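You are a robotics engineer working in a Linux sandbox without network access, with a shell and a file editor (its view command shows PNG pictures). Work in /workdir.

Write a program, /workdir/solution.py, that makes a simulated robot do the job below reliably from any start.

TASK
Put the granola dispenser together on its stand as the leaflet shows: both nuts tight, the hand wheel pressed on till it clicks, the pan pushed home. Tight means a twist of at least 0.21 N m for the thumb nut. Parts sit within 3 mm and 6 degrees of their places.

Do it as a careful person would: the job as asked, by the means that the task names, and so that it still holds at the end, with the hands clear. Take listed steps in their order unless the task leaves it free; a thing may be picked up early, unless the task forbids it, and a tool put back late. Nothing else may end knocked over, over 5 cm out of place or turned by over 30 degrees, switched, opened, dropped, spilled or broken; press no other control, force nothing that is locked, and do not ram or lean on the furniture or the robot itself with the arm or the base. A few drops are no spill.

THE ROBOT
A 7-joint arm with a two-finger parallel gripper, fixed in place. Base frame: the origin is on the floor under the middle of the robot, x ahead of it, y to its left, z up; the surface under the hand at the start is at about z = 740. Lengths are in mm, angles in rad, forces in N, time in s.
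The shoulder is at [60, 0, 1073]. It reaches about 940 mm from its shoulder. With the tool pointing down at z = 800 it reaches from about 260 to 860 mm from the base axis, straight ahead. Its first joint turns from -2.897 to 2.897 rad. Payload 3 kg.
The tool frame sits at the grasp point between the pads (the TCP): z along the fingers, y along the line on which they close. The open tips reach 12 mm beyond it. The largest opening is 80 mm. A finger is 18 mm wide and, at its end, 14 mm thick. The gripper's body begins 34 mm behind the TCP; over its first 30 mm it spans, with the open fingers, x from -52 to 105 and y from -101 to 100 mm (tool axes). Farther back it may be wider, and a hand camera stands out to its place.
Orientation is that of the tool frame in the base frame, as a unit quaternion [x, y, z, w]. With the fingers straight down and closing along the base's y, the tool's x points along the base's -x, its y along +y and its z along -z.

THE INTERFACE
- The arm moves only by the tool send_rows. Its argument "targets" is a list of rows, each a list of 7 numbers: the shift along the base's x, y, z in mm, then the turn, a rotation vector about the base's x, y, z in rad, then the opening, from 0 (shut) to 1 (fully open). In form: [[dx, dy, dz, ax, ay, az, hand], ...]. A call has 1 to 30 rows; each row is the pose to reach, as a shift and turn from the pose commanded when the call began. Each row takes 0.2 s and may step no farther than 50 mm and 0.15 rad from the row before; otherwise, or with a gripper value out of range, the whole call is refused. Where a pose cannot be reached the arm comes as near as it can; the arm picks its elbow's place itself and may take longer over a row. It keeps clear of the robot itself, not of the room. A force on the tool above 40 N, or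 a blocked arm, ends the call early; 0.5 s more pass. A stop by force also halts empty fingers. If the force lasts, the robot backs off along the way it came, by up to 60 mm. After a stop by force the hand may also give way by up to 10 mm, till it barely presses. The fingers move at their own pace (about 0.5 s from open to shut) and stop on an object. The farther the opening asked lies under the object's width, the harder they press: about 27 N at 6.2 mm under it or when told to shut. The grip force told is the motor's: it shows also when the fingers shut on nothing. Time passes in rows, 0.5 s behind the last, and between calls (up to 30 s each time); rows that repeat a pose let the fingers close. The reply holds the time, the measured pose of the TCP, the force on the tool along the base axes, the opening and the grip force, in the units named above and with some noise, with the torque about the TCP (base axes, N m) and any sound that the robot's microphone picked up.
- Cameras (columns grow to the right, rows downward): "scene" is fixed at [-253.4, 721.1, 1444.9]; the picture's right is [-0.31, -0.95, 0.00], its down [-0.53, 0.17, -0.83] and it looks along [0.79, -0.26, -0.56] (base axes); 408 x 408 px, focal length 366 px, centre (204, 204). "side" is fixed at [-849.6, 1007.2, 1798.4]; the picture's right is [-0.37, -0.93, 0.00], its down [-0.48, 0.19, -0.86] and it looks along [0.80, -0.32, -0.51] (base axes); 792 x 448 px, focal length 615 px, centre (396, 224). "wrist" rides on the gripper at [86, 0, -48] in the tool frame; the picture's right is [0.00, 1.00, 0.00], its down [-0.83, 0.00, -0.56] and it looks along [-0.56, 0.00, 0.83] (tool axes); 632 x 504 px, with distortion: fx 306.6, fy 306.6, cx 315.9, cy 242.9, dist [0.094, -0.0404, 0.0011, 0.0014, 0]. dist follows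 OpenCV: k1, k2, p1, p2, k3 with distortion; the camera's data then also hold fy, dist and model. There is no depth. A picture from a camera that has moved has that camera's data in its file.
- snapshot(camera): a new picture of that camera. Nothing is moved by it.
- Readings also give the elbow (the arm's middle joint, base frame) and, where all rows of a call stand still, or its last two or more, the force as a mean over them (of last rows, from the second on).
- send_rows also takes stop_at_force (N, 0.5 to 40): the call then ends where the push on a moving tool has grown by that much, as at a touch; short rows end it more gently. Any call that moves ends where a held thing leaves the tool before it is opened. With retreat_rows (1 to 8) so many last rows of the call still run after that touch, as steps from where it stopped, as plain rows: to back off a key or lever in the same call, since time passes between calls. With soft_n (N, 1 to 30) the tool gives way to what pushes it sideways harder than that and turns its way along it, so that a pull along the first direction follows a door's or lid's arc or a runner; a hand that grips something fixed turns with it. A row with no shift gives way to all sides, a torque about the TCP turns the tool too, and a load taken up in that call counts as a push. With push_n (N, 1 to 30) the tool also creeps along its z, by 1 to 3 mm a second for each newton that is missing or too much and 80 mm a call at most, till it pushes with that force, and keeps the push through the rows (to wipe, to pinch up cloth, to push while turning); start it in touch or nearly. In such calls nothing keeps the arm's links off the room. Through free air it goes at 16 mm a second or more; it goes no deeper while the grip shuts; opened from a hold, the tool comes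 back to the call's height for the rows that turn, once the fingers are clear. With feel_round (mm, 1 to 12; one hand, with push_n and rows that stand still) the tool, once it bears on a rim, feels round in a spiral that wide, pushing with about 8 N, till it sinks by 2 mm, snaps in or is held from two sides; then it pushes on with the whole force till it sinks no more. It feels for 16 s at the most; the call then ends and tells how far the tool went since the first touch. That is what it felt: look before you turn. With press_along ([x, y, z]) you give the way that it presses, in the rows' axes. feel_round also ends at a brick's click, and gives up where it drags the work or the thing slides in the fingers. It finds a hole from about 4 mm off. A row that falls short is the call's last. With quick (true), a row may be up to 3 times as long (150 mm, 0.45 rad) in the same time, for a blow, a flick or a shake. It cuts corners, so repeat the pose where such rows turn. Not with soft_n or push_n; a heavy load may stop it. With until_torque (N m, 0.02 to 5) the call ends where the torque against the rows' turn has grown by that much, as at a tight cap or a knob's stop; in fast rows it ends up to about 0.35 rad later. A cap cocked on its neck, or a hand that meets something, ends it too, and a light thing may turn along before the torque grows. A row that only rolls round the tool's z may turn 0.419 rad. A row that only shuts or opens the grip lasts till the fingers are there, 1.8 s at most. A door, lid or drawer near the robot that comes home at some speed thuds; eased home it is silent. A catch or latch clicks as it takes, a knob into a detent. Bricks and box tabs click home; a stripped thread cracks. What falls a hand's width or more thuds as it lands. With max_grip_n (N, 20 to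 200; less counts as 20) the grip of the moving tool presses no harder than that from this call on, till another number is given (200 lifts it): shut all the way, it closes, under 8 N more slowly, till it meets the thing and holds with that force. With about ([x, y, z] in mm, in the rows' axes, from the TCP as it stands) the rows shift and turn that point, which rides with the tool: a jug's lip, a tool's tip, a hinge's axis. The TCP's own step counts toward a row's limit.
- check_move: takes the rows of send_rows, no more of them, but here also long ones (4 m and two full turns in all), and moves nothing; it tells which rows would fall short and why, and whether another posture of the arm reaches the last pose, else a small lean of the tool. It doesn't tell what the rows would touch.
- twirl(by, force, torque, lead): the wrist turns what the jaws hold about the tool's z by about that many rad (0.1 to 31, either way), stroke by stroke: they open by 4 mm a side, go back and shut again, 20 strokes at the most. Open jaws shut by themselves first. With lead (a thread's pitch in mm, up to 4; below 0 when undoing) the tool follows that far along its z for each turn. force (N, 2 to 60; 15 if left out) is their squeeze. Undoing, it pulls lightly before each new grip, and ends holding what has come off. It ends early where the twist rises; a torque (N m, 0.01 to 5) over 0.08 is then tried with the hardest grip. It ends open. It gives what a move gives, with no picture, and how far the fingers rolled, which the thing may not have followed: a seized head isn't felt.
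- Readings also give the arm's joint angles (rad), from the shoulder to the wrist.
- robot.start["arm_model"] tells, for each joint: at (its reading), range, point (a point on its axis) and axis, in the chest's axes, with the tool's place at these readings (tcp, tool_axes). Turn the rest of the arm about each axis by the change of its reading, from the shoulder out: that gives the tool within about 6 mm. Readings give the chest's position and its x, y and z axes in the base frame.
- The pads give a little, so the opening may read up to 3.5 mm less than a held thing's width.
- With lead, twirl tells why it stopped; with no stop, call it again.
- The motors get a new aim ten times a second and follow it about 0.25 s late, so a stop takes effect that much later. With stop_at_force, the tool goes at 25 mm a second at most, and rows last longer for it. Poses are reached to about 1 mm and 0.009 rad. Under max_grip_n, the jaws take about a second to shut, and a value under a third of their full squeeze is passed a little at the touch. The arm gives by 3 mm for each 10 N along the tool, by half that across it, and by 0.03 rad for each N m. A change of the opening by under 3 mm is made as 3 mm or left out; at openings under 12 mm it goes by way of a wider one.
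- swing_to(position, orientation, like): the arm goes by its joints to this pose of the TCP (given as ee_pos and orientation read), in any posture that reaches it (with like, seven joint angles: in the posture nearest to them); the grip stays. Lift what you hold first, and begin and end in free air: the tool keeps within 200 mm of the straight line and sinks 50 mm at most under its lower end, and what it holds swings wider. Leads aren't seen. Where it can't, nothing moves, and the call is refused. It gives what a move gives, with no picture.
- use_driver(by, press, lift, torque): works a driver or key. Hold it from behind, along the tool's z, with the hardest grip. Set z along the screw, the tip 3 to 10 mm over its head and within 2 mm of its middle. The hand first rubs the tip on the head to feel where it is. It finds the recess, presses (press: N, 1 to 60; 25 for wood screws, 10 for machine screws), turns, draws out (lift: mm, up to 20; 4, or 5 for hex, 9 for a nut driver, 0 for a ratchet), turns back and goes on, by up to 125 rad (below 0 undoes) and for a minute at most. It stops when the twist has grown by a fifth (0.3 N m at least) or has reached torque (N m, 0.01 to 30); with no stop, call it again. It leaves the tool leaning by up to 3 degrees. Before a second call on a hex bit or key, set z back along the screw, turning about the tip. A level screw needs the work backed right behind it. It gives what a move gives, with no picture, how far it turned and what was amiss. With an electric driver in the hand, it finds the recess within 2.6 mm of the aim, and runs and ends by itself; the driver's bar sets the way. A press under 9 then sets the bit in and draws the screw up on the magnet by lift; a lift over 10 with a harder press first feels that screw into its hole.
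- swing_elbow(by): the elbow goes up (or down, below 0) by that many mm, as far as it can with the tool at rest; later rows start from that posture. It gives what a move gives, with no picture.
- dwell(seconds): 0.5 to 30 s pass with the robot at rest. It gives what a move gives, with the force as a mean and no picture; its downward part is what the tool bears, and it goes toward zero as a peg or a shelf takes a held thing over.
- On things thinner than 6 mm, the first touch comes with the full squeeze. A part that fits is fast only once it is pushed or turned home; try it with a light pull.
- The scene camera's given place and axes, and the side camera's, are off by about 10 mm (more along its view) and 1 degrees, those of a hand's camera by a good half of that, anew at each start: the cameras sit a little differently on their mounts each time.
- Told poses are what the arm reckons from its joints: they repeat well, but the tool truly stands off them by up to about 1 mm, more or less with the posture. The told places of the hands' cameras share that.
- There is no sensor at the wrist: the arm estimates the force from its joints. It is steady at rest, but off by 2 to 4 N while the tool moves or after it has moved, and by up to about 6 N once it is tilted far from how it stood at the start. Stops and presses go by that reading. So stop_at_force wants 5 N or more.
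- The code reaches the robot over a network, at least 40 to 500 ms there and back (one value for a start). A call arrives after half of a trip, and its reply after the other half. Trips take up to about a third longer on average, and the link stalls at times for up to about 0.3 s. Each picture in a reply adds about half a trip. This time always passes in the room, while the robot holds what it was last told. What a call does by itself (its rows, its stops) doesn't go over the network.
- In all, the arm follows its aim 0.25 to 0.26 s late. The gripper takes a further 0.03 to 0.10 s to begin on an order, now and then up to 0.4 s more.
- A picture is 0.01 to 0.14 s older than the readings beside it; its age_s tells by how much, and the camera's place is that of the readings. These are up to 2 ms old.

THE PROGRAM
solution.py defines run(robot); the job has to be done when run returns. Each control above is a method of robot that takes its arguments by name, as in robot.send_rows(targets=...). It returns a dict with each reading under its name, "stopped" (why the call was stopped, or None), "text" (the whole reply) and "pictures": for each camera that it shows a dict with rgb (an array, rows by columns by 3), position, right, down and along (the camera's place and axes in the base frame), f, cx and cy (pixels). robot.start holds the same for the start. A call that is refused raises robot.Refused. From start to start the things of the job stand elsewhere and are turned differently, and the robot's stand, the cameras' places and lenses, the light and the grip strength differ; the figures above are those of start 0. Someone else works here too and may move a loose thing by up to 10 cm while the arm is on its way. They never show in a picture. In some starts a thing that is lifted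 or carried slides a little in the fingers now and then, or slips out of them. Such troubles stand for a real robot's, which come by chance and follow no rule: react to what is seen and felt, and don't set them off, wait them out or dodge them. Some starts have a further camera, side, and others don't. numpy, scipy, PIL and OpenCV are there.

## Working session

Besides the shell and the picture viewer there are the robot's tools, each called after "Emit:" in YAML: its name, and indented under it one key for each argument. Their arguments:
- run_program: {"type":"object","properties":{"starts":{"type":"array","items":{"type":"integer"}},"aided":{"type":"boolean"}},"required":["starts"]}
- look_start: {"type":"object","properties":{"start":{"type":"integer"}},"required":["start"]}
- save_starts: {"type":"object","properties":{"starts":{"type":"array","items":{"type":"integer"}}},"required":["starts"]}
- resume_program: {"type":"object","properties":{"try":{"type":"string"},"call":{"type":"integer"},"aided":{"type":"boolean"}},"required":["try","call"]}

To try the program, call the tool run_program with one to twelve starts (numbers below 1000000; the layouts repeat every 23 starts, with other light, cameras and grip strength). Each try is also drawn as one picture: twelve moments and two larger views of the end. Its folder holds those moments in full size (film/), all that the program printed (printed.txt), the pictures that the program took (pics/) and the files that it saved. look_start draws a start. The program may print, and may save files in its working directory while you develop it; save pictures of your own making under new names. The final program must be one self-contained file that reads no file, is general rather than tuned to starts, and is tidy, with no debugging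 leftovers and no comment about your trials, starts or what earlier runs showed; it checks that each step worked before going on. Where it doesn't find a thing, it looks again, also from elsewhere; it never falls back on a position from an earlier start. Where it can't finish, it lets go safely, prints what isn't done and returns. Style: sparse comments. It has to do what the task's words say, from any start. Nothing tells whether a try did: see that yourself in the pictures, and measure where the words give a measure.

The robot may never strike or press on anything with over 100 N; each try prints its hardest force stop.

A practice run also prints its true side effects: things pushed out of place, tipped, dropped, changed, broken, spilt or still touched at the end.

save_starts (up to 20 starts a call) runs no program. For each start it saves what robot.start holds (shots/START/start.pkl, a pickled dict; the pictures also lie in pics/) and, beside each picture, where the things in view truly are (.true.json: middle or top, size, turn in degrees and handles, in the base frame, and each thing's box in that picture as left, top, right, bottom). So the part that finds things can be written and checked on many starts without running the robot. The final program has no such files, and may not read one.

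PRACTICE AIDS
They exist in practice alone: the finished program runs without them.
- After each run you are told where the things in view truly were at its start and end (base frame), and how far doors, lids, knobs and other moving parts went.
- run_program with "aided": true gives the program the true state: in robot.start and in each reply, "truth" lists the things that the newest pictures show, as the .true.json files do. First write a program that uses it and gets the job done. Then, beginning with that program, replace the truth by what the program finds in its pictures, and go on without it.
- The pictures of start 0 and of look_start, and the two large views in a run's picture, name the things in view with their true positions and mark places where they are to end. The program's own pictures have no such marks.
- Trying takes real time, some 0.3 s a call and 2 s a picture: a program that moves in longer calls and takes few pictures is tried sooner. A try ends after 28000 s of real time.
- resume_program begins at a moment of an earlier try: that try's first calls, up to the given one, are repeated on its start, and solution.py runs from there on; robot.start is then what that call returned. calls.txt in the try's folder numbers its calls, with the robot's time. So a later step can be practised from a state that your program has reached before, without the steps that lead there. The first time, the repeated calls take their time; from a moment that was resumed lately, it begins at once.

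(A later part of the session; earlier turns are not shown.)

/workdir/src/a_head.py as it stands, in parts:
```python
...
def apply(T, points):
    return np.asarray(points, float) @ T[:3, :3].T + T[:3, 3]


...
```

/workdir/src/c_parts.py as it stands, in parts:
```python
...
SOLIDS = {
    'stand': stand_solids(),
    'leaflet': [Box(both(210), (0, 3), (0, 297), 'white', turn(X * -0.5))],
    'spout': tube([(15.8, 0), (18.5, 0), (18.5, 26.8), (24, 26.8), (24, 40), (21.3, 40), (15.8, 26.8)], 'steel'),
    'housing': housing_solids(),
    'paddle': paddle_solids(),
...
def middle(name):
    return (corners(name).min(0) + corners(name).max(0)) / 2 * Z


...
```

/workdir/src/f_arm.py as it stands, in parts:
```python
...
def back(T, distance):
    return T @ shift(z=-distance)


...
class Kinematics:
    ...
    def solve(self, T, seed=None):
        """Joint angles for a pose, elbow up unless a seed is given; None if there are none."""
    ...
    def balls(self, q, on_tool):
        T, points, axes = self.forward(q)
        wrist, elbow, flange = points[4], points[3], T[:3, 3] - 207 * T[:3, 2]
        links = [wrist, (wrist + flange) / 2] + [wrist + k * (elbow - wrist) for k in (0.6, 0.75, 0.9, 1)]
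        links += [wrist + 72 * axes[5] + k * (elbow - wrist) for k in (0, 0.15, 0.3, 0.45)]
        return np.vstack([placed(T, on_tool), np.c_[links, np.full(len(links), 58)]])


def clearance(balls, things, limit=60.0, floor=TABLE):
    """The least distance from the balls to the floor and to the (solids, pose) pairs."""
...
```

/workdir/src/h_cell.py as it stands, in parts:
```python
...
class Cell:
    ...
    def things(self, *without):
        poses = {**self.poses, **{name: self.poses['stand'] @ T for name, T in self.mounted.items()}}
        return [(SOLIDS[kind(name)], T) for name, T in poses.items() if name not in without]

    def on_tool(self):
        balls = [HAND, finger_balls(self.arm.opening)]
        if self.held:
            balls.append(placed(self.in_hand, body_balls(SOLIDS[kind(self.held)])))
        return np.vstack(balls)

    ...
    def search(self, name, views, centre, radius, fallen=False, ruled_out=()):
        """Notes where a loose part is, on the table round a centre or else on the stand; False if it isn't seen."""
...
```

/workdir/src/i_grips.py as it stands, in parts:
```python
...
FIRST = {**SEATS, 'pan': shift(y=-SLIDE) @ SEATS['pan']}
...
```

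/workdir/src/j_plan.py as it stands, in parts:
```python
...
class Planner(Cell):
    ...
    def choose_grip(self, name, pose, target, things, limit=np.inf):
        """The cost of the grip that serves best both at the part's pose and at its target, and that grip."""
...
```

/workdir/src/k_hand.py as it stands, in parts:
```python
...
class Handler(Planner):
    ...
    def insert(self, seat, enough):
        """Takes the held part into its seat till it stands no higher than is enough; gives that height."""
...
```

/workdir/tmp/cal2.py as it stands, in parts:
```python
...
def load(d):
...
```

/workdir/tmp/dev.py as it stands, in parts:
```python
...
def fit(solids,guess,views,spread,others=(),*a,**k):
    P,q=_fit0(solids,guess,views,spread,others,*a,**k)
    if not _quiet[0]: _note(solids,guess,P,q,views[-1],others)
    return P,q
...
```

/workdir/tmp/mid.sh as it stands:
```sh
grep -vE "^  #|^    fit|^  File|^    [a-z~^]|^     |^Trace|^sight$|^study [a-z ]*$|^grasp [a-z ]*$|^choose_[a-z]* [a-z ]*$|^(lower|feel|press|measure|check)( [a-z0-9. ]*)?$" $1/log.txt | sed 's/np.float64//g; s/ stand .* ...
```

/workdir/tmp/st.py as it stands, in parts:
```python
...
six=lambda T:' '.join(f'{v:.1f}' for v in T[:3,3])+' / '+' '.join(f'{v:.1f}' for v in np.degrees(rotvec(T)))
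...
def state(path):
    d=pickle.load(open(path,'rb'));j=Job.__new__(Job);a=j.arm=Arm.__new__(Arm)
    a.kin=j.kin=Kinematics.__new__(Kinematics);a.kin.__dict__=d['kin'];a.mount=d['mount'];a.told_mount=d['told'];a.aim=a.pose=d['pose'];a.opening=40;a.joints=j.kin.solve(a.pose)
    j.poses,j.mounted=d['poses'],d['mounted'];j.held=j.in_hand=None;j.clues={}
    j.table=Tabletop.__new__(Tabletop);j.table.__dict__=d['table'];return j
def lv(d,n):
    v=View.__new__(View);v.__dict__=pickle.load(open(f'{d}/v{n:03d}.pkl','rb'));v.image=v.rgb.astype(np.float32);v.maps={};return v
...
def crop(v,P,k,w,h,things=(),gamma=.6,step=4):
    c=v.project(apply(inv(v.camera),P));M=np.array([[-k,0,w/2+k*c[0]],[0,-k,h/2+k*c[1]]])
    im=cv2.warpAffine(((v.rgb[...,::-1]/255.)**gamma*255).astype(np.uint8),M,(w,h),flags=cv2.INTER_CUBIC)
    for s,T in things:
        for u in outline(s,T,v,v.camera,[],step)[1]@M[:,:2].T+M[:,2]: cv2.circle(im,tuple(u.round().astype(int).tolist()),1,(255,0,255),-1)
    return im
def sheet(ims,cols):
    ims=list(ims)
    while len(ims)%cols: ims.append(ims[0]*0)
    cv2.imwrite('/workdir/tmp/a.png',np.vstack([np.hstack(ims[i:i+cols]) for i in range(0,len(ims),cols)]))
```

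Emit:
run_program:
  starts: [64,65,66,67,68]

```text
start 64: the program ran to its end; ended at 3951 s after 1429 calls; force stops 0; side effects: granola spout on the floor; granola cover was dropped, not set down; granola lid was dropped, not set down; granola pan was dropped, not set down; picture: runs/027_start64/film.png
truly, at the start (base frame, mm): steel spout middle [429.0, 296.0, 760.0], turned -77.0 degrees; wheel housing middle [289.0, 439.0, 762.0], turned -8.0 degrees; housing cover middle [372.0, 591.0, 760.0], turned -71.0 degrees; paddle wheel middle [520.0, 552.0, 761.0], turned -39.0 degrees; sealing collar middle [658.0, 237.0, 751.0], turned -68.0 degrees; clear hopper middle [789.0, 280.0, 799.0], turned -39.0 degrees; hopper lid middle [888.0, 166.0, 756.0], turned -48.0 degrees; spill pan middle [460.0, 721.0, 748.0], turned 44.0 degrees; granola name tag middle [591.0, 611.0, 764.0], turned -64.0 degrees; thumb nut middle [794.0, 105.0, 747.0], turned -49.0 degrees; thumb nut middle [752.0, 54.0, 747.0], turned -9.0 degrees; black hand wheel middle [759.0, 160.0, 753.0], turned -43.0 degrees
truly, at the end (base frame, mm): steel spout middle [20.0, 738.0, 23.0], turned -8.0 degrees; wheel housing middle [640.0, 399.0, 877.0], turned -45.0 degrees; housing cover middle [640.0, 399.0, 919.0], turned -45.0 degrees; paddle wheel middle [634.0, 393.0, 892.0], turned -45.0 degrees; sealing collar middle [639.0, 399.0, 937.0], turned -53.0 degrees; clear hopper middle [639.0, 399.0, 984.0], turned -16.0 degrees; hopper lid middle [638.0, 400.0, 1048.0], turned -36.0 degrees; spill pan middle [641.0, -68.0, 800.0], turned 15.0 degrees; granola name tag middle [533.0, 419.0, 772.0], turned -45.0 degrees; thumb nut middle [1124.0, 721.0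, 292.0], turned 148.0 degrees; thumb nut middle [595.0, 445.0, 915.0], turned 165.0 degrees; black hand wheel middle [654.0, 436.0, 766.0], turned 124.0 degrees
failed spout Failed('no grip within reach')
failed right nut Failed('no grip within reach')
failed wheel Failed('no grip within reach')
failed pan Failed('no grip within reach')

start 65: the program ran to its end; ended at 1783 s after 827 calls; force stops 0; side effects: granola wheel was dropped, not set down; granola cover was dropped, not set down; granola pan was dropped, not set down; granola spout was dropped, not set down; picture: runs/027_start65/film.png
truly, at the start (base frame, mm): steel spout middle [400.0, 351.0, 760.0], turned -51.0 degrees; wheel housing middle [301.0, 500.0, 762.0], turned -39.0 degrees; housing cover middle [327.0, 602.0, 760.0], turned -49.0 degrees; paddle wheel middle [523.0, 537.0, 761.0], turned -56.0 degrees; sealing collar middle [616.0, 189.0, 751.0], turned -57.0 degrees; clear hopper middle [792.0, 287.0, 799.0], turned -61.0 degrees; hopper lid middle [901.0, 176.0, 756.0], turned -44.0 degrees; spill pan middle [503.0, 686.0, 748.0], turned 40.0 degrees; granola name tag middle [624.0, 574.0, 764.0], turned -43.0 degrees; thumb nut middle [794.0, 89.0, 747.0], turned -53.0 degrees; thumb nut middle [737.0, 37.0, 747.0], turned -69.0 degrees; black hand wheel middle [678.0, 104.0, 753.0], turned -13.0 degrees
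truly, at the end (base frame, mm): 
failed wheel Failed('no free way')

start 66: the program ran to its end; ended at 2697 s after 881 calls; force stops 0; side effects: granola pan was dropped, not set down; granola housing was dropped, not set down; granola spout was dropped, not set down; granola cover was dropped, not set down; granola hopper was dropped, not set down; granola wheel was dropped, not set down; picture: runs/027_start66/film.png
truly, at the start (base frame, mm): steel spout middle [456.0, 458.0, 760.0], turned -32.0 degrees; wheel housing middle [258.0, 491.0, 762.0], turned -62.0 degrees; housing cover middle [395.0, 643.0, 760.0], turned -29.0 degrees; paddle wheel middle [514.0, 541.0, 761.0], turned -62.0 degrees; sealing collar middle [655.0, 204.0, 751.0], turned -31.0 degrees; clear hopper middle [815.0, 304.0, 799.0], turned -55.0 degrees; hopper lid middle [900.0, 179.0, 756.0], turned -26.0 degrees; spill pan middle [495.0, 705.0, 748.0], turned 41.0 degrees; granola name tag middle [586.0, 601.0, 764.0], turned -58.0 degrees; thumb nut middle [735.0, 45.0, 747.0], turned -25.0 degrees; thumb nut middle [775.0, -3.0, 747.0], turned -63.0 degrees; black hand wheel middle [745.0, 149.0, 753.0], turned -83.0 degrees
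truly, at the end (base frame, mm): steel spout middle [639.0, 400.0, 847.0], turned 102.0 degrees; wheel housing middle [640.0, 400.0, 877.0], turned 135.0 degrees; housing cover middle [639.0, 400.0, 919.0], turned -44.0 degrees; paddle wheel middle [633.0, 394.0, 892.0], turned -45.0 degrees; sealing collar middle [640.0, 400.0, 937.0], turned -23.0 degrees; clear hopper middle [914.0, 366.0, 793.0], turned -52.0 degrees; hopper lid middle [900.0, 179.0, 756.0], turned -26.0 degrees; spill pan middle [634.0, 394.0, 756.0], turned -45.0 degrees; granola name tag middle [500.0, 386.0, 742.0], turned -90.0 degrees; thumb nut middle [595.0, 445.0, 915.0], turned -118.0 degrees; thumb nut middle [685.0, 354.0, 915.0], turned 173.0 degrees; black hand wheel middle [291.0, 260.0, 753.0], turned 141.0 degrees
truly, parts that move: corn flakes knob turns from 0 (shut) to 360 (open) degrees: 0 at the start, 0 to 0 on the way, 0 at the end
failed wheel Failed('no grip within reach')
failed hopper Failed('no grip within reach')
failed tag Failed('no grip within reach')

start 67: the program ran to its end; ended at 7449 s after 1426 calls; force stops 0; side effects: granola pan was dropped, not set down; granola hopper was dropped, not set down; granola wheel was dropped, not set down; picture: runs/027_start67/film.png
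truly, at the start (base frame, mm): steel spout middle [473.0, 346.0, 760.0], turned -73.0 degrees; wheel housing middle [291.0, 585.0, 762.0], turned -66.0 degrees; housing cover middle [397.0, 656.0, 760.0], turned -45.0 degrees; paddle wheel middle [498.0, 551.0, 761.0], turned -40.0 degrees; sealing collar middle [567.0, 174.0, 751.0], turned -67.0 degrees; clear hopper middle [787.0, 302.0, 799.0], turned -47.0 degrees; hopper lid middle [898.0, 168.0, 756.0], turned -48.0 degrees; spill pan middle [492.0, 717.0, 748.0], turned 31.0 degrees; granola name tag middle [613.0, 658.0, 764.0], turned -40.0 degrees; thumb nut middle [724.0, 32.0, 747.0], turned -72.0 degrees; thumb nut middle [810.0, 95.0, 747.0], turned -61.0 degrees; black hand wheel middle [658.0, 116.0, 753.0], turned -55.0 degrees
truly, at the end (base frame, mm): steel spout middle [640.0, 399.0, 847.0], turned -117.0 degrees; wheel housing middle [639.0, 400.0, 877.0], turned -45.0 degrees; housing cover middle [641.0, 400.0, 919.0], turned -45.0 degrees; paddle wheel middle [633.0, 394.0, 892.0], turned -44.0 degrees; sealing collar middle [640.0, 400.0, 937.0], turned -50.0 degrees; clear hopper middle [867.0, 167.0, 796.0], turned -124.0 degrees; hopper lid middle [972.0, 191.0, 756.0], turned -35.0 degrees; spill pan middle [634.0, 394.0, 756.0], turned -45.0 degrees; granola name tag middle [532.0, 420.0, 777.0], turned -39.0 degrees; thumb nut middle [685.0, 354.0, 915.0], turned -124.0 degrees; thumb nut middle [595.0, 445.0, 915.0], turned 108.0 degrees; black hand wheel middle [606.0, 366.0, 892.0], turned -44.0 degrees
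truly, parts that move: corn flakes knob turns from 0 (shut) to 360 (open) degrees: 0 at the start, 0 to 0 on the way, 0 at the end
failed hopper Failed('it was not found')
failed tag Failed('it does not sit right')

start 68: the program ran to its end; ended at 1505 s after 709 calls; force stops 0; side effects: granola cover was dropped, not set down; granola lid was dropped, not set down; granola spout was dropped, not set down; granola pan was dropped, not set down; granola wheel was dropped, not set down; picture: runs/027_start68/film.png
truly, at the start (base frame, mm): steel spout middle [474.0, 388.0, 760.0], turned -33.0 degrees; wheel housing middle [306.0, 412.0, 762.0], turned -23.0 degrees; housing cover middle [363.0, 595.0, 760.0], turned -70.0 degrees; paddle wheel middle [494.0, 549.0, 761.0], turned -52.0 degrees; sealing collar middle [639.0, 194.0, 751.0], turned -41.0 degrees; clear hopper middle [793.0, 295.0, 799.0], turned -66.0 degrees; hopper lid middle [900.0, 160.0, 756.0], turned -47.0 degrees; spill pan middle [468.0, 734.0, 748.0], turned 56.0 degrees; granola name tag middle [560.0, 628.0, 764.0], turned -43.0 degrees; thumb nut middle [731.0, 78.0, 747.0], turned -59.0 degrees; thumb nut middle [788.0, 48.0, 747.0], turned -39.0 degrees; black hand wheel middle [719.0, 177.0, 753.0], turned -40.0 degrees
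truly, at the end (base frame, mm): steel spout middle [640.0, 400.0, 847.0], turned 150.0 degrees; wheel housing middle [640.0, 400.0, 877.0], turned -45.0 degrees; housing cover middle [640.0, 399.0, 919.0], turned -45.0 degrees; paddle wheel middle [634.0, 393.0, 892.0], turned 136.0 degrees; sealing collar middle [639.0, 399.0, 937.0], turned -27.0 degrees; clear hopper middle [639.0, 399.0, 984.0], turned -44.0 degrees; hopper lid middle [817.0, 420.0, 756.0], turned -168.0 degrees; spill pan middle [634.0, 394.0, 756.0], turned -45.0 degrees; granola name tag middle [533.0, 419.0, 772.0], turned -45.0 degrees; thumb nut middle [685.0, 354.0, 915.0], turned 109.0 degrees; thumb nut middle [595.0, 445.0, 915.0], turned -164.0 degrees; black hand wheel middle [607.0, 365.0, 892.0], turned -44.0 degrees
truly, parts that move: corn flakes knob turns from 0 (shut) to 360 (open) degrees: 0 at the start, 0 to 0 on the way, 0 at the end
failed lid Failed('no grip within reach')
```

```bash
cd /workdir; cat > tmp/drops.py <<'E'
import sys,re
for d in sys.argv[1:]:
    print('==',d);cur=None
    def flush():
        if cur:
            out=[]
            for c in cur:
                if out and out[-1][0]==c: out[-1][1]+=1
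                else: out.append([c,1])
            print(' '.join(c+(f'x{n}' if n>1 else '') for c,n in out)[:230])
    for l in open(d+'/log.txt'):
        l=l.replace('np.float64','').strip()
        if l.startswith('TESTDROP') or 'left the tool' in l:
            if l.startswith('TEST'): flush();p=l.split(' / ')[0].split();cur=[' '.join(p[1:-3])+'@'+','.join(str(round(float(v))) for v in p[-3:])+':']
            elif cur is not None: cur.append('SLIP')
        elif cur is None: continue
        elif l.startswith('study ->'):
            m=re.search(r"\(\(?([-\d.]+)\)?, 'tip', (\d+), '([-\d.]+) ([-\d.]+) ([-\d.]+)",l);q=float(m[1])
            cur.append(f'[{q:.2f} t{m[2]} {float(m[3]):.0f},{float(m[4]):.0f},{float(m[5]):.0f}]' if q>.55 else 'x')
        elif l.startswith('choose_righting ->'): cur.append('R' if 'inf' not in l else 'Rinf')
        elif l.startswith('choose_draw ->'): cur.append('D' if 'inf' not in l else 'Dinf')
        elif l.startswith('grasp -> (False'): cur.append('miss')
        elif l.startswith('check -> False'): cur.append('CHK')
        elif l.startswith('NOTE recover Failed'): cur.append('!'+l.split("'")[1].replace(' ','_')[:14])
        elif l.startswith('STATE'): cur.insert(0,'ok');flush();cur=None
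        elif l.startswith('FAILEDPART'): cur.insert(0,'FAIL');flush();cur=None
    flush()
E
python3 tmp/drops.py runs/027_*
```

```text
== runs/027_start64
FAIL spout@437,303,867: [0.74 t78 427,295,758] R SLIP [0.57 t78 306,452,758] Rinf !no_grip_within [0.56 t73 272,408,755] R miss xx5 [0.67 t80 526,854,756] Rinf !no_grip_within xx2 miss xx4 [0.61 t76 793,575,759] Rinf !no_grip_with
ok housing@280,516,861: [0.92 t0 279,521,739]
ok cover@579,462,983: [0.94 t180 432,530,779] R SLIP [0.88 t0 469,517,739]
ok left nut@557,56,970: [0.85 t0 551,56,739]
FAIL right nut@778,163,970: [0.59 t82 841,131,751] Rinf !no_grip_within [0.57 t11 722,121,752] miss [0.60 t23 722,121,753] miss [0.57 t12 720,122,753] miss xx2 miss [0.58 t44 726,118,752] R miss [0.56 t11 719,118,750] miss [0.57 t
FAIL wheel@480,271,921: x [0.58 t52 534,396,749] Rinf !no_grip_within xx2 Rinf !no_grip_within [0.56 t55 712,386,758] Rinf !no_grip_within xx5 [0.65 t90 630,440,758] Rinf !no_grip_within [0.64 t90 755,571,758] Rinf !no_grip_within
ok collar@539,168,951: [0.90 t0 525,163,740]
ok lid@878,186,1105: [0.71 t0 861,216,740]
FAIL pan@378,496,905: [0.76 t178 340,551,751] R [0.85 t179 641,-1,754] R x [0.56 t177 1282,238,782] Rinf !no_grip_within x [0.61 t176 583,456,749] Rinf !no_grip_within [0.68 t9 745,613,744] Dinf Rinf !no_grip_within xx2 [0.64 t174
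ok tag@527,592,860: [0.80 t2 549,592,740] miss [0.82 t1 548,592,753]
== runs/027_start65
ok spout@452,310,928: [0.69 t77 435,323,758]
ok housing@566,446,988: [0.83 t90 366,440,769] R [0.88 t0 598,-50,740]
ok paddle@427,340,977: [0.88 t0 380,432,740]
ok cover@598,443,984: [0.83 t0 344,428,740] SLIP [0.84 t0 344,415,740]
ok left nut@555,72,972: [0.80 t0 556,72,740]
ok right nut@786,127,971: [0.80 t90 828,-7,754] R [0.86 t90 375,496,754] R [0.82 t0 635,-51,740]
ok lid@809,298,1114: [0.86 t0 873,223,740]
ok pan@399,367,963: [0.85 t0 368,431,739]
ok tag@446,545,841: x [0.78 t90 473,536,742] R [0.85 t90 658,-59,741] R SLIP [0.77 t90 564,193,742] R SLIP [0.90 t90 582,158,741] R [0.83 t90 657,-59,741] R SLIP [0.78 t90 641,-39,742] R SLIP [0.79 t90 564,180,742] R [0.87 t1 634,
== runs/027_start66
ok spout@527,322,948: [0.76 t78 505,318,758]
ok housing@480,481,992: x [0.83 t90 342,259,768] R [0.91 t0 156,573,740]
ok paddle@206,478,976: [0.91 t0 277,500,740]
ok cover@414,633,984: [0.90 t0 374,570,740]
ok left nut@555,72,971: [0.59 t36 889,135,745] Rinf !no_grip_within [0.60 t9 736,47,739] !a_move_was_ref
ok right nut@612,138,981: [0.87 t0 610,139,740]
FAIL wheel@521,294,909: xx4 [0.61 t90 722,402,758] Rinf !no_grip_within xx4 [0.63 t52 529,402,749] Rinf !no_grip_within xx5 [0.62 t56 807,700,737] Rinf !no_grip_within [0.64 t98 744,669,750] Rinf !no_grip_within [0.66 t90 724,646,
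ok collar@660,206,883: [0.94 t0 664,196,740]
FAIL hopper@775,252,1065: x [0.80 t90 870,332,792] Rinf !no_grip_within [0.74 t90 869,332,792] Rinf !no_grip_within [0.75 t90 870,332,792] Rinf !no_grip_within [0.76 t90 870,332,792] Rinf !no_grip_within x [0.73 t90 870,332,792] R
ok pan@453,310,918: [0.82 t12 633,738,729] Dinf Rinf !no_grip_within [0.90 t0 460,380,740]
FAIL tag@451,391,913: x [0.87 t90 481,387,742] Rinf !no_grip_within [0.88 t90 480,387,741] Rinf !no_grip_within [0.88 t90 481,387,741] Rinf !no_grip_within [0.88 t90 480,387,741] Rinf !no_grip_within [0.90 t90 480,387,741] Rinf !n
== runs/027_start67
ok spout@470,344,849: [0.84 t0 474,346,740]
ok housing@634,407,985: x CHK xx4 [0.91 t13 676,428,861]
ok paddle@516,550,980: [0.81 t0 502,596,740]
ok left nut@543,130,971: [0.92 t0 811,95,740]
ok right nut@569,150,977: [0.85 t0 537,154,740]
ok wheel@655,114,825: [0.90 t0 658,114,740]
ok collar@578,181,855: [0.96 t0 585,171,740]
FAIL hopper@786,251,982: [0.86 t90 714,198,792] SLIP [0.87 t180 792,145,852] R miss [0.89 t180 866,167,852] R miss xx16 !it_was_not_fou xx14 !it_was_not_fou xx13 !it_was_not_fou xx14 !it_was_not_fou xx14 !it_was_not_fou xx14
ok pan@479,272,918: [0.81 t172 628,764,766] Rinf !no_grip_within [0.89 t180 506,333,754] Rinf !no_grip_within [0.91 t180 506,333,754] Rinf !no_grip_within [0.91 t180 506,333,754] Rinf !no_grip_within [0.90 t0 507,333,740]
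FAIL tag@500,570,902: x [0.82 t180 584,552,780] Rinf !no_grip_within x [0.59 t175 585,550,786] Rinf !no_grip_within x [0.63 t3 586,551,746] miss x [0.59 t0 586,551,740] miss x [0.59 t180 586,551,780] Rinf !no_grip_within x [0.61 t
== runs/027_start68
ok spout@441,324,928: [0.77 t180 439,442,780] R [0.83 t78 667,-72,758]
ok paddle@607,444,1020: [0.90 t0 537,548,740]
ok cover@434,563,984: [0.96 t0 443,554,740]
ok left nut@532,163,971: [0.58 t93 848,153,777] R miss [0.61 t36 659,310,745] Rinf !no_grip_within [0.89 t0 532,162,740]
ok right nut@730,96,971: [0.86 t0 729,89,740]
ok wheel@510,180,911: [0.89 t180 528,349,766] R [0.87 t84 375,507,756] R [0.84 t2 378,494,740]
FAIL lid@666,387,1107: x CHK [0.86 t180 816,420,772] Rinf !no_grip_within [0.82 t180 816,420,772] Rinf !no_grip_within [0.82 t180 816,420,772] Rinf !no_grip_within [0.82 t180 816,420,772] Rinf !no_grip_within [0.82 t180 816,420,77
ok pan@382,384,916: [0.76 t1 365,431,738]
ok tag@474,547,887: [0.63 t106 520,582,744] Rinf !no_grip_within x [0.82 t0 500,551,740]
```

```bash
cd /workdir; cat > tmp/cases.py <<'E'
exec(open('/workdir/tmp/st.py').read())
def studies(d,name):
    """(fit numbers, pose, mark) of each study of a part"""
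    F=pickle.load(open(d+'/fits.pkl','rb'));out=[];cur=None
    import re
    for l in open(d+'/log.txt'):
        if l.startswith('study ') and '->' not in l: cur=[] if l.split()[-1]==name else None
        elif l.startswith('    fit') and cur is not None: cur.append(F[int(re.match(r'\s*fit(\d+)',l)[1])])
        elif l.startswith('study ->'):
            if cur: out.append(cur)
            cur=None
    return out
def show(d,name,c,k=1.6,w=350,h=280,lines=False):
    return [crop(lv(d,f[1]),apply(f[3],middle(name)),k,w,h,[(SOLIDS[name],f[3])]*lines,gamma=.8) for f in c]
E
cat > tmp/p17.py <<'E'
exec(open('/workdir/tmp/cases.py').read())
ims=[]
for s,n,k in ((68,'lid',1.6),(64,'pan',1.6),(67,'pan',1.6),(67,'hopper',1.4),(67,'tag',2.2),(66,'tag',2)):
    d=f'runs/027_start{s}';S=[c for c in studies(d,n) if c[0][4]>.72]
    print(s,n,[(round(c[0][4],2),c[0][1],round(np.degrees(np.arccos(c[0][3][2,2])))) for c in S][:6])
    c=S[1] if (s,n) in((67,'pan'),(67,'hopper')) else S[0]
    ims+=show(d,n,(c*2)[:2],k)
sheet(ims,4)
E
python3 tmp/p17.py; grep -h "refused" runs/027_start66/log.txt | head -2 | cut -c1-300;  bash tmp/mid.sh runs/027_start65 | sed -n '/STATE rightnut/,/FAILEDPART/p' | head -20
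```

```text
68 lid [(np.float64(0.86), 137, 180), (np.float64(0.82), 139, 180), (np.float64(0.82), 141, 180), (np.float64(0.82), 143, 180), (np.float64(0.82), 145, 180), (np.float64(0.83), 147, 180)]
64 pan [(np.float64(0.76), 292, 178), (np.float64(0.85), 297, 179), (np.float64(0.83), 309, 9), (np.float64(0.89), 315, 180)]
67 pan [(np.float64(0.81), 313, 172), (np.float64(0.89), 315, 180), (np.float64(0.91), 317, 180), (np.float64(0.91), 319, 180), (np.float64(0.9), 321, 0)]
67 hopper [(np.float64(0.86), 132, 90), (np.float64(0.87), 135, 180), (np.float64(0.89), 138, 180)]
67 tag [(np.float64(0.82), 336, 0)]
66 tag [(np.float64(0.82), 202, 9), (np.float64(0.87), 210, 90), (np.float64(0.88), 212, 90), (np.float64(0.88), 214, 90), (np.float64(0.88), 216, 90), (np.float64(0.9), 218, 90)]
screw_on RAISED Failed('a move was refused (row 2 steps farther than a row can; nothing moved)')
NOTE recover Failed('a move was refused (row 2 steps farther than a row can; nothing moved)') None
STATE rightnut call 489
pick wheel
grasp RAISED Failed('no free way')
pick RAISED Failed('no free way')
recover
NOTE recover Failed('no free way') None
pick wheel
grasp RAISED Failed('no free way')
pick RAISED Failed('no free way')
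recover
NOTE recover Failed('no free way') None
pick wheel
grasp RAISED Failed('no free way')
pick RAISED Failed('no free way')
recover
NOTE recover Failed('no free way') None
pick wheel
grasp RAISED Failed('no free way')
pick RAISED Failed('no free way')
recover
```

View /workdir/tmp/a.png

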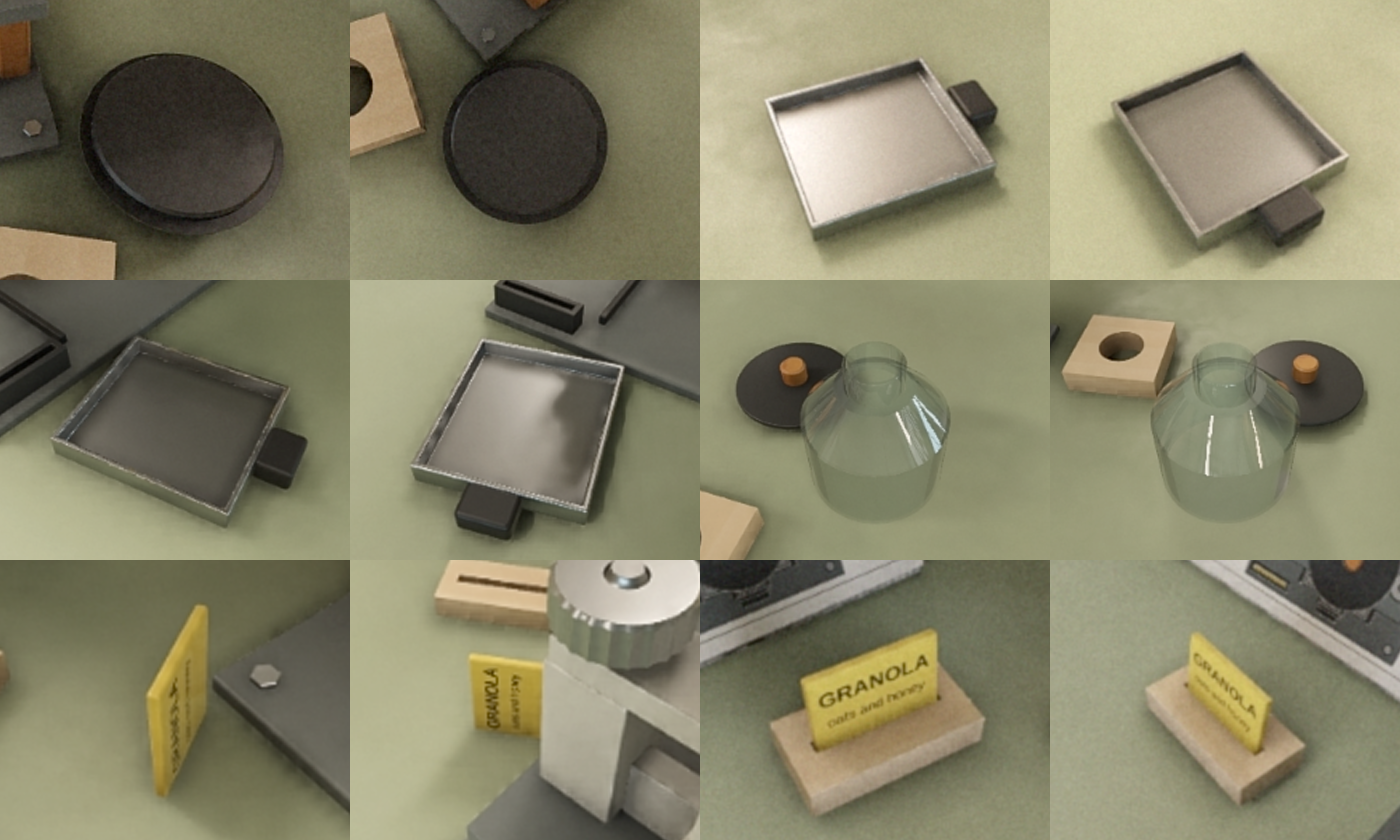

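```bash
cd /workdir; python3 - <<'E'
import glob,re,collections
T=collections.defaultdict(list);Fa=collections.defaultdict(list)
for d in sorted(glob.glob('runs/02[567]_*')):
    last=None
    for l in open(d+'/log.txt'):
        m=re.match(r'\s+seek (\w+) ([\d.]+)',l)
        if m: last=(m[1],float(m[2]))
        m=re.match(r"study -> \((?:np.float64\()?([-\d.]+)",l)
        if m and last:
            q=float(m[1]);(T if q>.7 else Fa)[last[0]].append((last[1],q));last=None
for n in sorted(set(T)|set(Fa)):
    f=Fa[n];print(n,'true seek:',sorted(a for a,b in T[n])[:5],'study:',sorted(b for a,b in T[n])[:3],'| false n',len(f),'seek:',sorted(a for a,b in f)[-4:],'study',sorted(b for a,b in f)[-4:])
E
awk '/TESTDROP hopper/{f=1} f' runs/027_start67/log.txt | awk '/^choose_righting ->/{g++} g==1' | head -16 | cut -c1-200
cat > tmp/p18.py <<'E'
exec(open('/workdir/tmp/st.py').read())
j=state('runs/027_start65/state_rightnut.pkl')
c,g,turned=j.choose_grip('wheel',j.poses['wheel'],j.poses['stand']@FIRST['wheel'],j.things('wheel'));j.arm.opening=g.opening
G=back(turned@g.entry,60);print(c,six(G),six(j.arm.pose))
for T in (j.arm.pose,G):
    q=j.kin.solve(T);print(q,q is not None and clearance(j.kin.balls(q,j.on_tool()),j.things()),j.kin.solve(T,j.kin.solve(turned@g.entry)))
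E
python3 tmp/p18.py
```

```text
block true seek: [0.76, 0.8, 0.87] study: [0.8, 0.82, 0.82] | false n 21 seek: [0.78, 0.79, 0.79, 0.81] study [0.45, 0.49, 0.5, 0.63]
collar true seek: [0.57, 0.77, 0.79, 0.79, 0.84] study: [0.89, 0.9, 0.91] | false n 0 seek: [] study []
cover true seek: [0.82, 0.84, 0.85, 0.86, 0.87] study: [0.83, 0.84, 0.88] | false n 45 seek: [0.54, 0.56, 0.57, 0.57] study [0.49, 0.5, 0.53, 0.57]
hopper true seek: [0.42, 0.59, 0.59, 0.6, 0.62] study: [0.73, 0.74, 0.75] | false n 89 seek: [0.64, 0.7, 0.73, 0.73] study [0.48, 0.48, 0.51, 0.53]
housing true seek: [0.45, 0.63, 0.85, 0.86, 0.88] study: [0.83, 0.83, 0.88] | false n 5 seek: [0.43, 0.49, 0.57, 0.63] study [0.34, 0.38, 0.39, 0.5]
lid true seek: [0.6, 0.66, 0.67, 0.68, 0.69] study: [0.71, 0.82, 0.82] | false n 0 seek: [] study []
nut true seek: [0.62, 0.66, 0.67, 0.68, 0.71] study: [0.8, 0.8, 0.82] | false n 54 seek: [0.71, 0.71, 0.72, 0.75] study [0.61, 0.61, 0.62, 0.66]
paddle true seek: [0.7, 0.72, 0.79, 0.85, 0.87] study: [0.8, 0.81, 0.88] | false n 1 seek: [0.59] study [0.57]
pan true seek: [0.42, 0.54, 0.58, 0.69, 0.7] study: [0.74, 0.76, 0.76] | false n 14 seek: [0.74, 0.74, 0.76, 0.76] study [0.61, 0.64, 0.68, 0.69]
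spout true seek: [0.61, 0.68, 0.69, 0.69, 0.7] study: [0.74, 0.76, 0.77] | false n 20 seek: [0.66, 0.73, 0.81, 0.83] study [0.61, 0.67, 0.69, 0.69]
tag true seek: [0.56, 0.69, 0.7, 0.78, 0.8] study: [0.77, 0.78, 0.78] | false n 16 seek: [0.71, 0.71, 0.73, 0.73] study [0.61, 0.63, 0.64, 0.65]
wheel true seek: [0.66, 0.67, 0.71, 0.78, 0.78] study: [0.71, 0.81, 0.84] | false n 34 seek: [0.65, 0.65, 0.7, 0.73] study [0.64, 0.64, 0.65, 0.66]
choose_righting -> (np.float64(27.1), 't-20/a0 w38.8', '651.4 -110.3 792.0 / 15.1 -119.6 -119.6')
grasp hopper hopper
  #522 send_3  t1410 p[730.4, 58.2, 998.7] F[-0.1, 1.5, -1.2] T[-0.31, -0.02, -0.04] o55.2 g0.0 
  #523 send_8  t1412 p[771.6, 139.6, 898.0] F[-0.4, 0.1, -1.3] T[-0.11, -0.18, 0.01] o55.2 g0.1 
    fit137 asm q0.79 d 0.0 -0.2 0.0 / -0.0 -0.0 -0.1
  #525 send_3  t1414 p[773.4, 140.0, 893.3] F[-0.7, 1.0, -0.8] T[-0.34, -0.15, 0.04] o55.2 g0.1 
  #526 send_5 {'stop_at_force': 8} t1416 p[781.8, 142.6, 870.3] F[-1.0, 1.0, -1.6] T[-0.15, -0.17, -0.03] o55.2 g0.2 
  #527 send_13 {'stop_at_force': 7} t1420 p[791.4, 144.4, 843.9] F[-0.4, 0.9, 0.6] T[-0.22, -0.07, -0.05] o52.8 g2.3 stopped in row 13: FORCE
  #528 send_3  t1422 p[791.2, 143.9, 843.1] F[-0.5, 0.2, -1.4] T[-0.16, -0.13, 0.0] o0.0 g30.7 
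  #529 send_3  t1424 p[791.2, 143.9, 843.1] F[-0.3, 0.1, -1.4] T[-0.17, -0.11, 0.03] o54.2 g0.0 
  #530 send_5  t1426 p[771.4, 139.2, 899.3] F[0.7, 0.6, -1.9] T[-0.14, -0.03, -0.03] o54.2 g0.1 
grasp -> (False, 't-20/a0 w38.8')
relocate hopper
  #531 send_7  t1429 p[717.3, 123.4, 1051.8] F[0.7, 0.8, -0.7] T[-0.29, 0.18, -0.05] o54.2 g0.0 
    seek drainer 0.21 805.9 308.7 740.1 / -0.0 0.1 35.3
    seek hopper 0.42 855.8 229.9 753.9 / 45.5 -8.2 -19.3
3.2763404372706306 714.9 94.4 804.0 / -18.3 -139.0 -6.7 684.9 355.9 975.0 / -166.1 69.2 0.2
[ 5.17275598e-01  6.21940271e-01  9.37133131e-05  1.41719755e+00
  2.39992363e-03  1.10283741e+00 -1.83548090e+00] 41.20630758306366 [ 0.47022274  0.62266561  0.06201544  1.41730193 -0.03784644  1.1030583
 -1.81421349]
None False None
```

```bash
cd /workdir; awk '/TESTDROP hopper/{f=1} f' runs/027_start67/log.txt | awk '/^choose_righting ->/{g++} g==2' | head -12 | cut -c1-170; cat > tmp/p19.py <<'E'
exec(open('/workdir/tmp/cases.py').read())
d='runs/027_start67';F=pickle.load(open(d+'/fits.pkl','rb'))
ims=[crop(lv(d,F[i][1]),apply(F[i][3],middle('hopper')),.9,466,380,[(SOLIDS['hopper'],F[i][3])],gamma=.8) for i in (135,137,140)]
sheet(ims,3)
E
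python3 tmp/p19.py
```

```text
choose_righting -> (np.float64(27.1), 't-20/a0 w38.8', '651.4 -110.3 792.0 / -89.5 -11.3 11.3')
grasp hopper hopper
  #537 send_3  t1488 p[783.8, 103.0, 995.5] F[-0.5, 0.9, -1.3] T[-0.2, -0.04, -0.03] o54.2 g0.0 
  #538 send_9  t1490 p[846.7, 161.9, 898.6] F[-1.1, 0.8, -1.1] T[-0.23, -0.12, -0.01] o54.2 g0.1 
    fit140 asm q0.79 d -0.2 -0.1 0.1 / 0.0 0.0 0.0
  #540 send_3  t1493 p[847.7, 161.8, 893.5] F[-0.2, 0.4, -1.6] T[-0.17, -0.17, 0.11] o54.2 g0.1 
  #541 send_6 {'stop_at_force': 8} t1495 p[856.2, 164.2, 870.5] F[-0.1, 1.0, -1.3] T[-0.17, -0.15, 0.0] o54.2 g0.0 
  #542 send_13 {'stop_at_force': 7} t1498 p[866.8, 166.3, 845.0] F[-1.1, 0.2, 2.7] T[-0.18, -0.13, 0.01] o54.7 g1.3 
  #543 send_5  t1500 p[846.3, 161.3, 898.3] F[0.5, 0.7, -2.0] T[-0.13, -0.06, 0.0] o54.2 g0.1 
grasp -> (False, 't-20/a0 w38.8')
relocate hopper
  #544 send_7  t1503 p[763.4, 138.5, 1051.9] F[0.2, 0.9, -0.6] T[-0.2, 0.01, 0.09] o54.2 g0.0 
```

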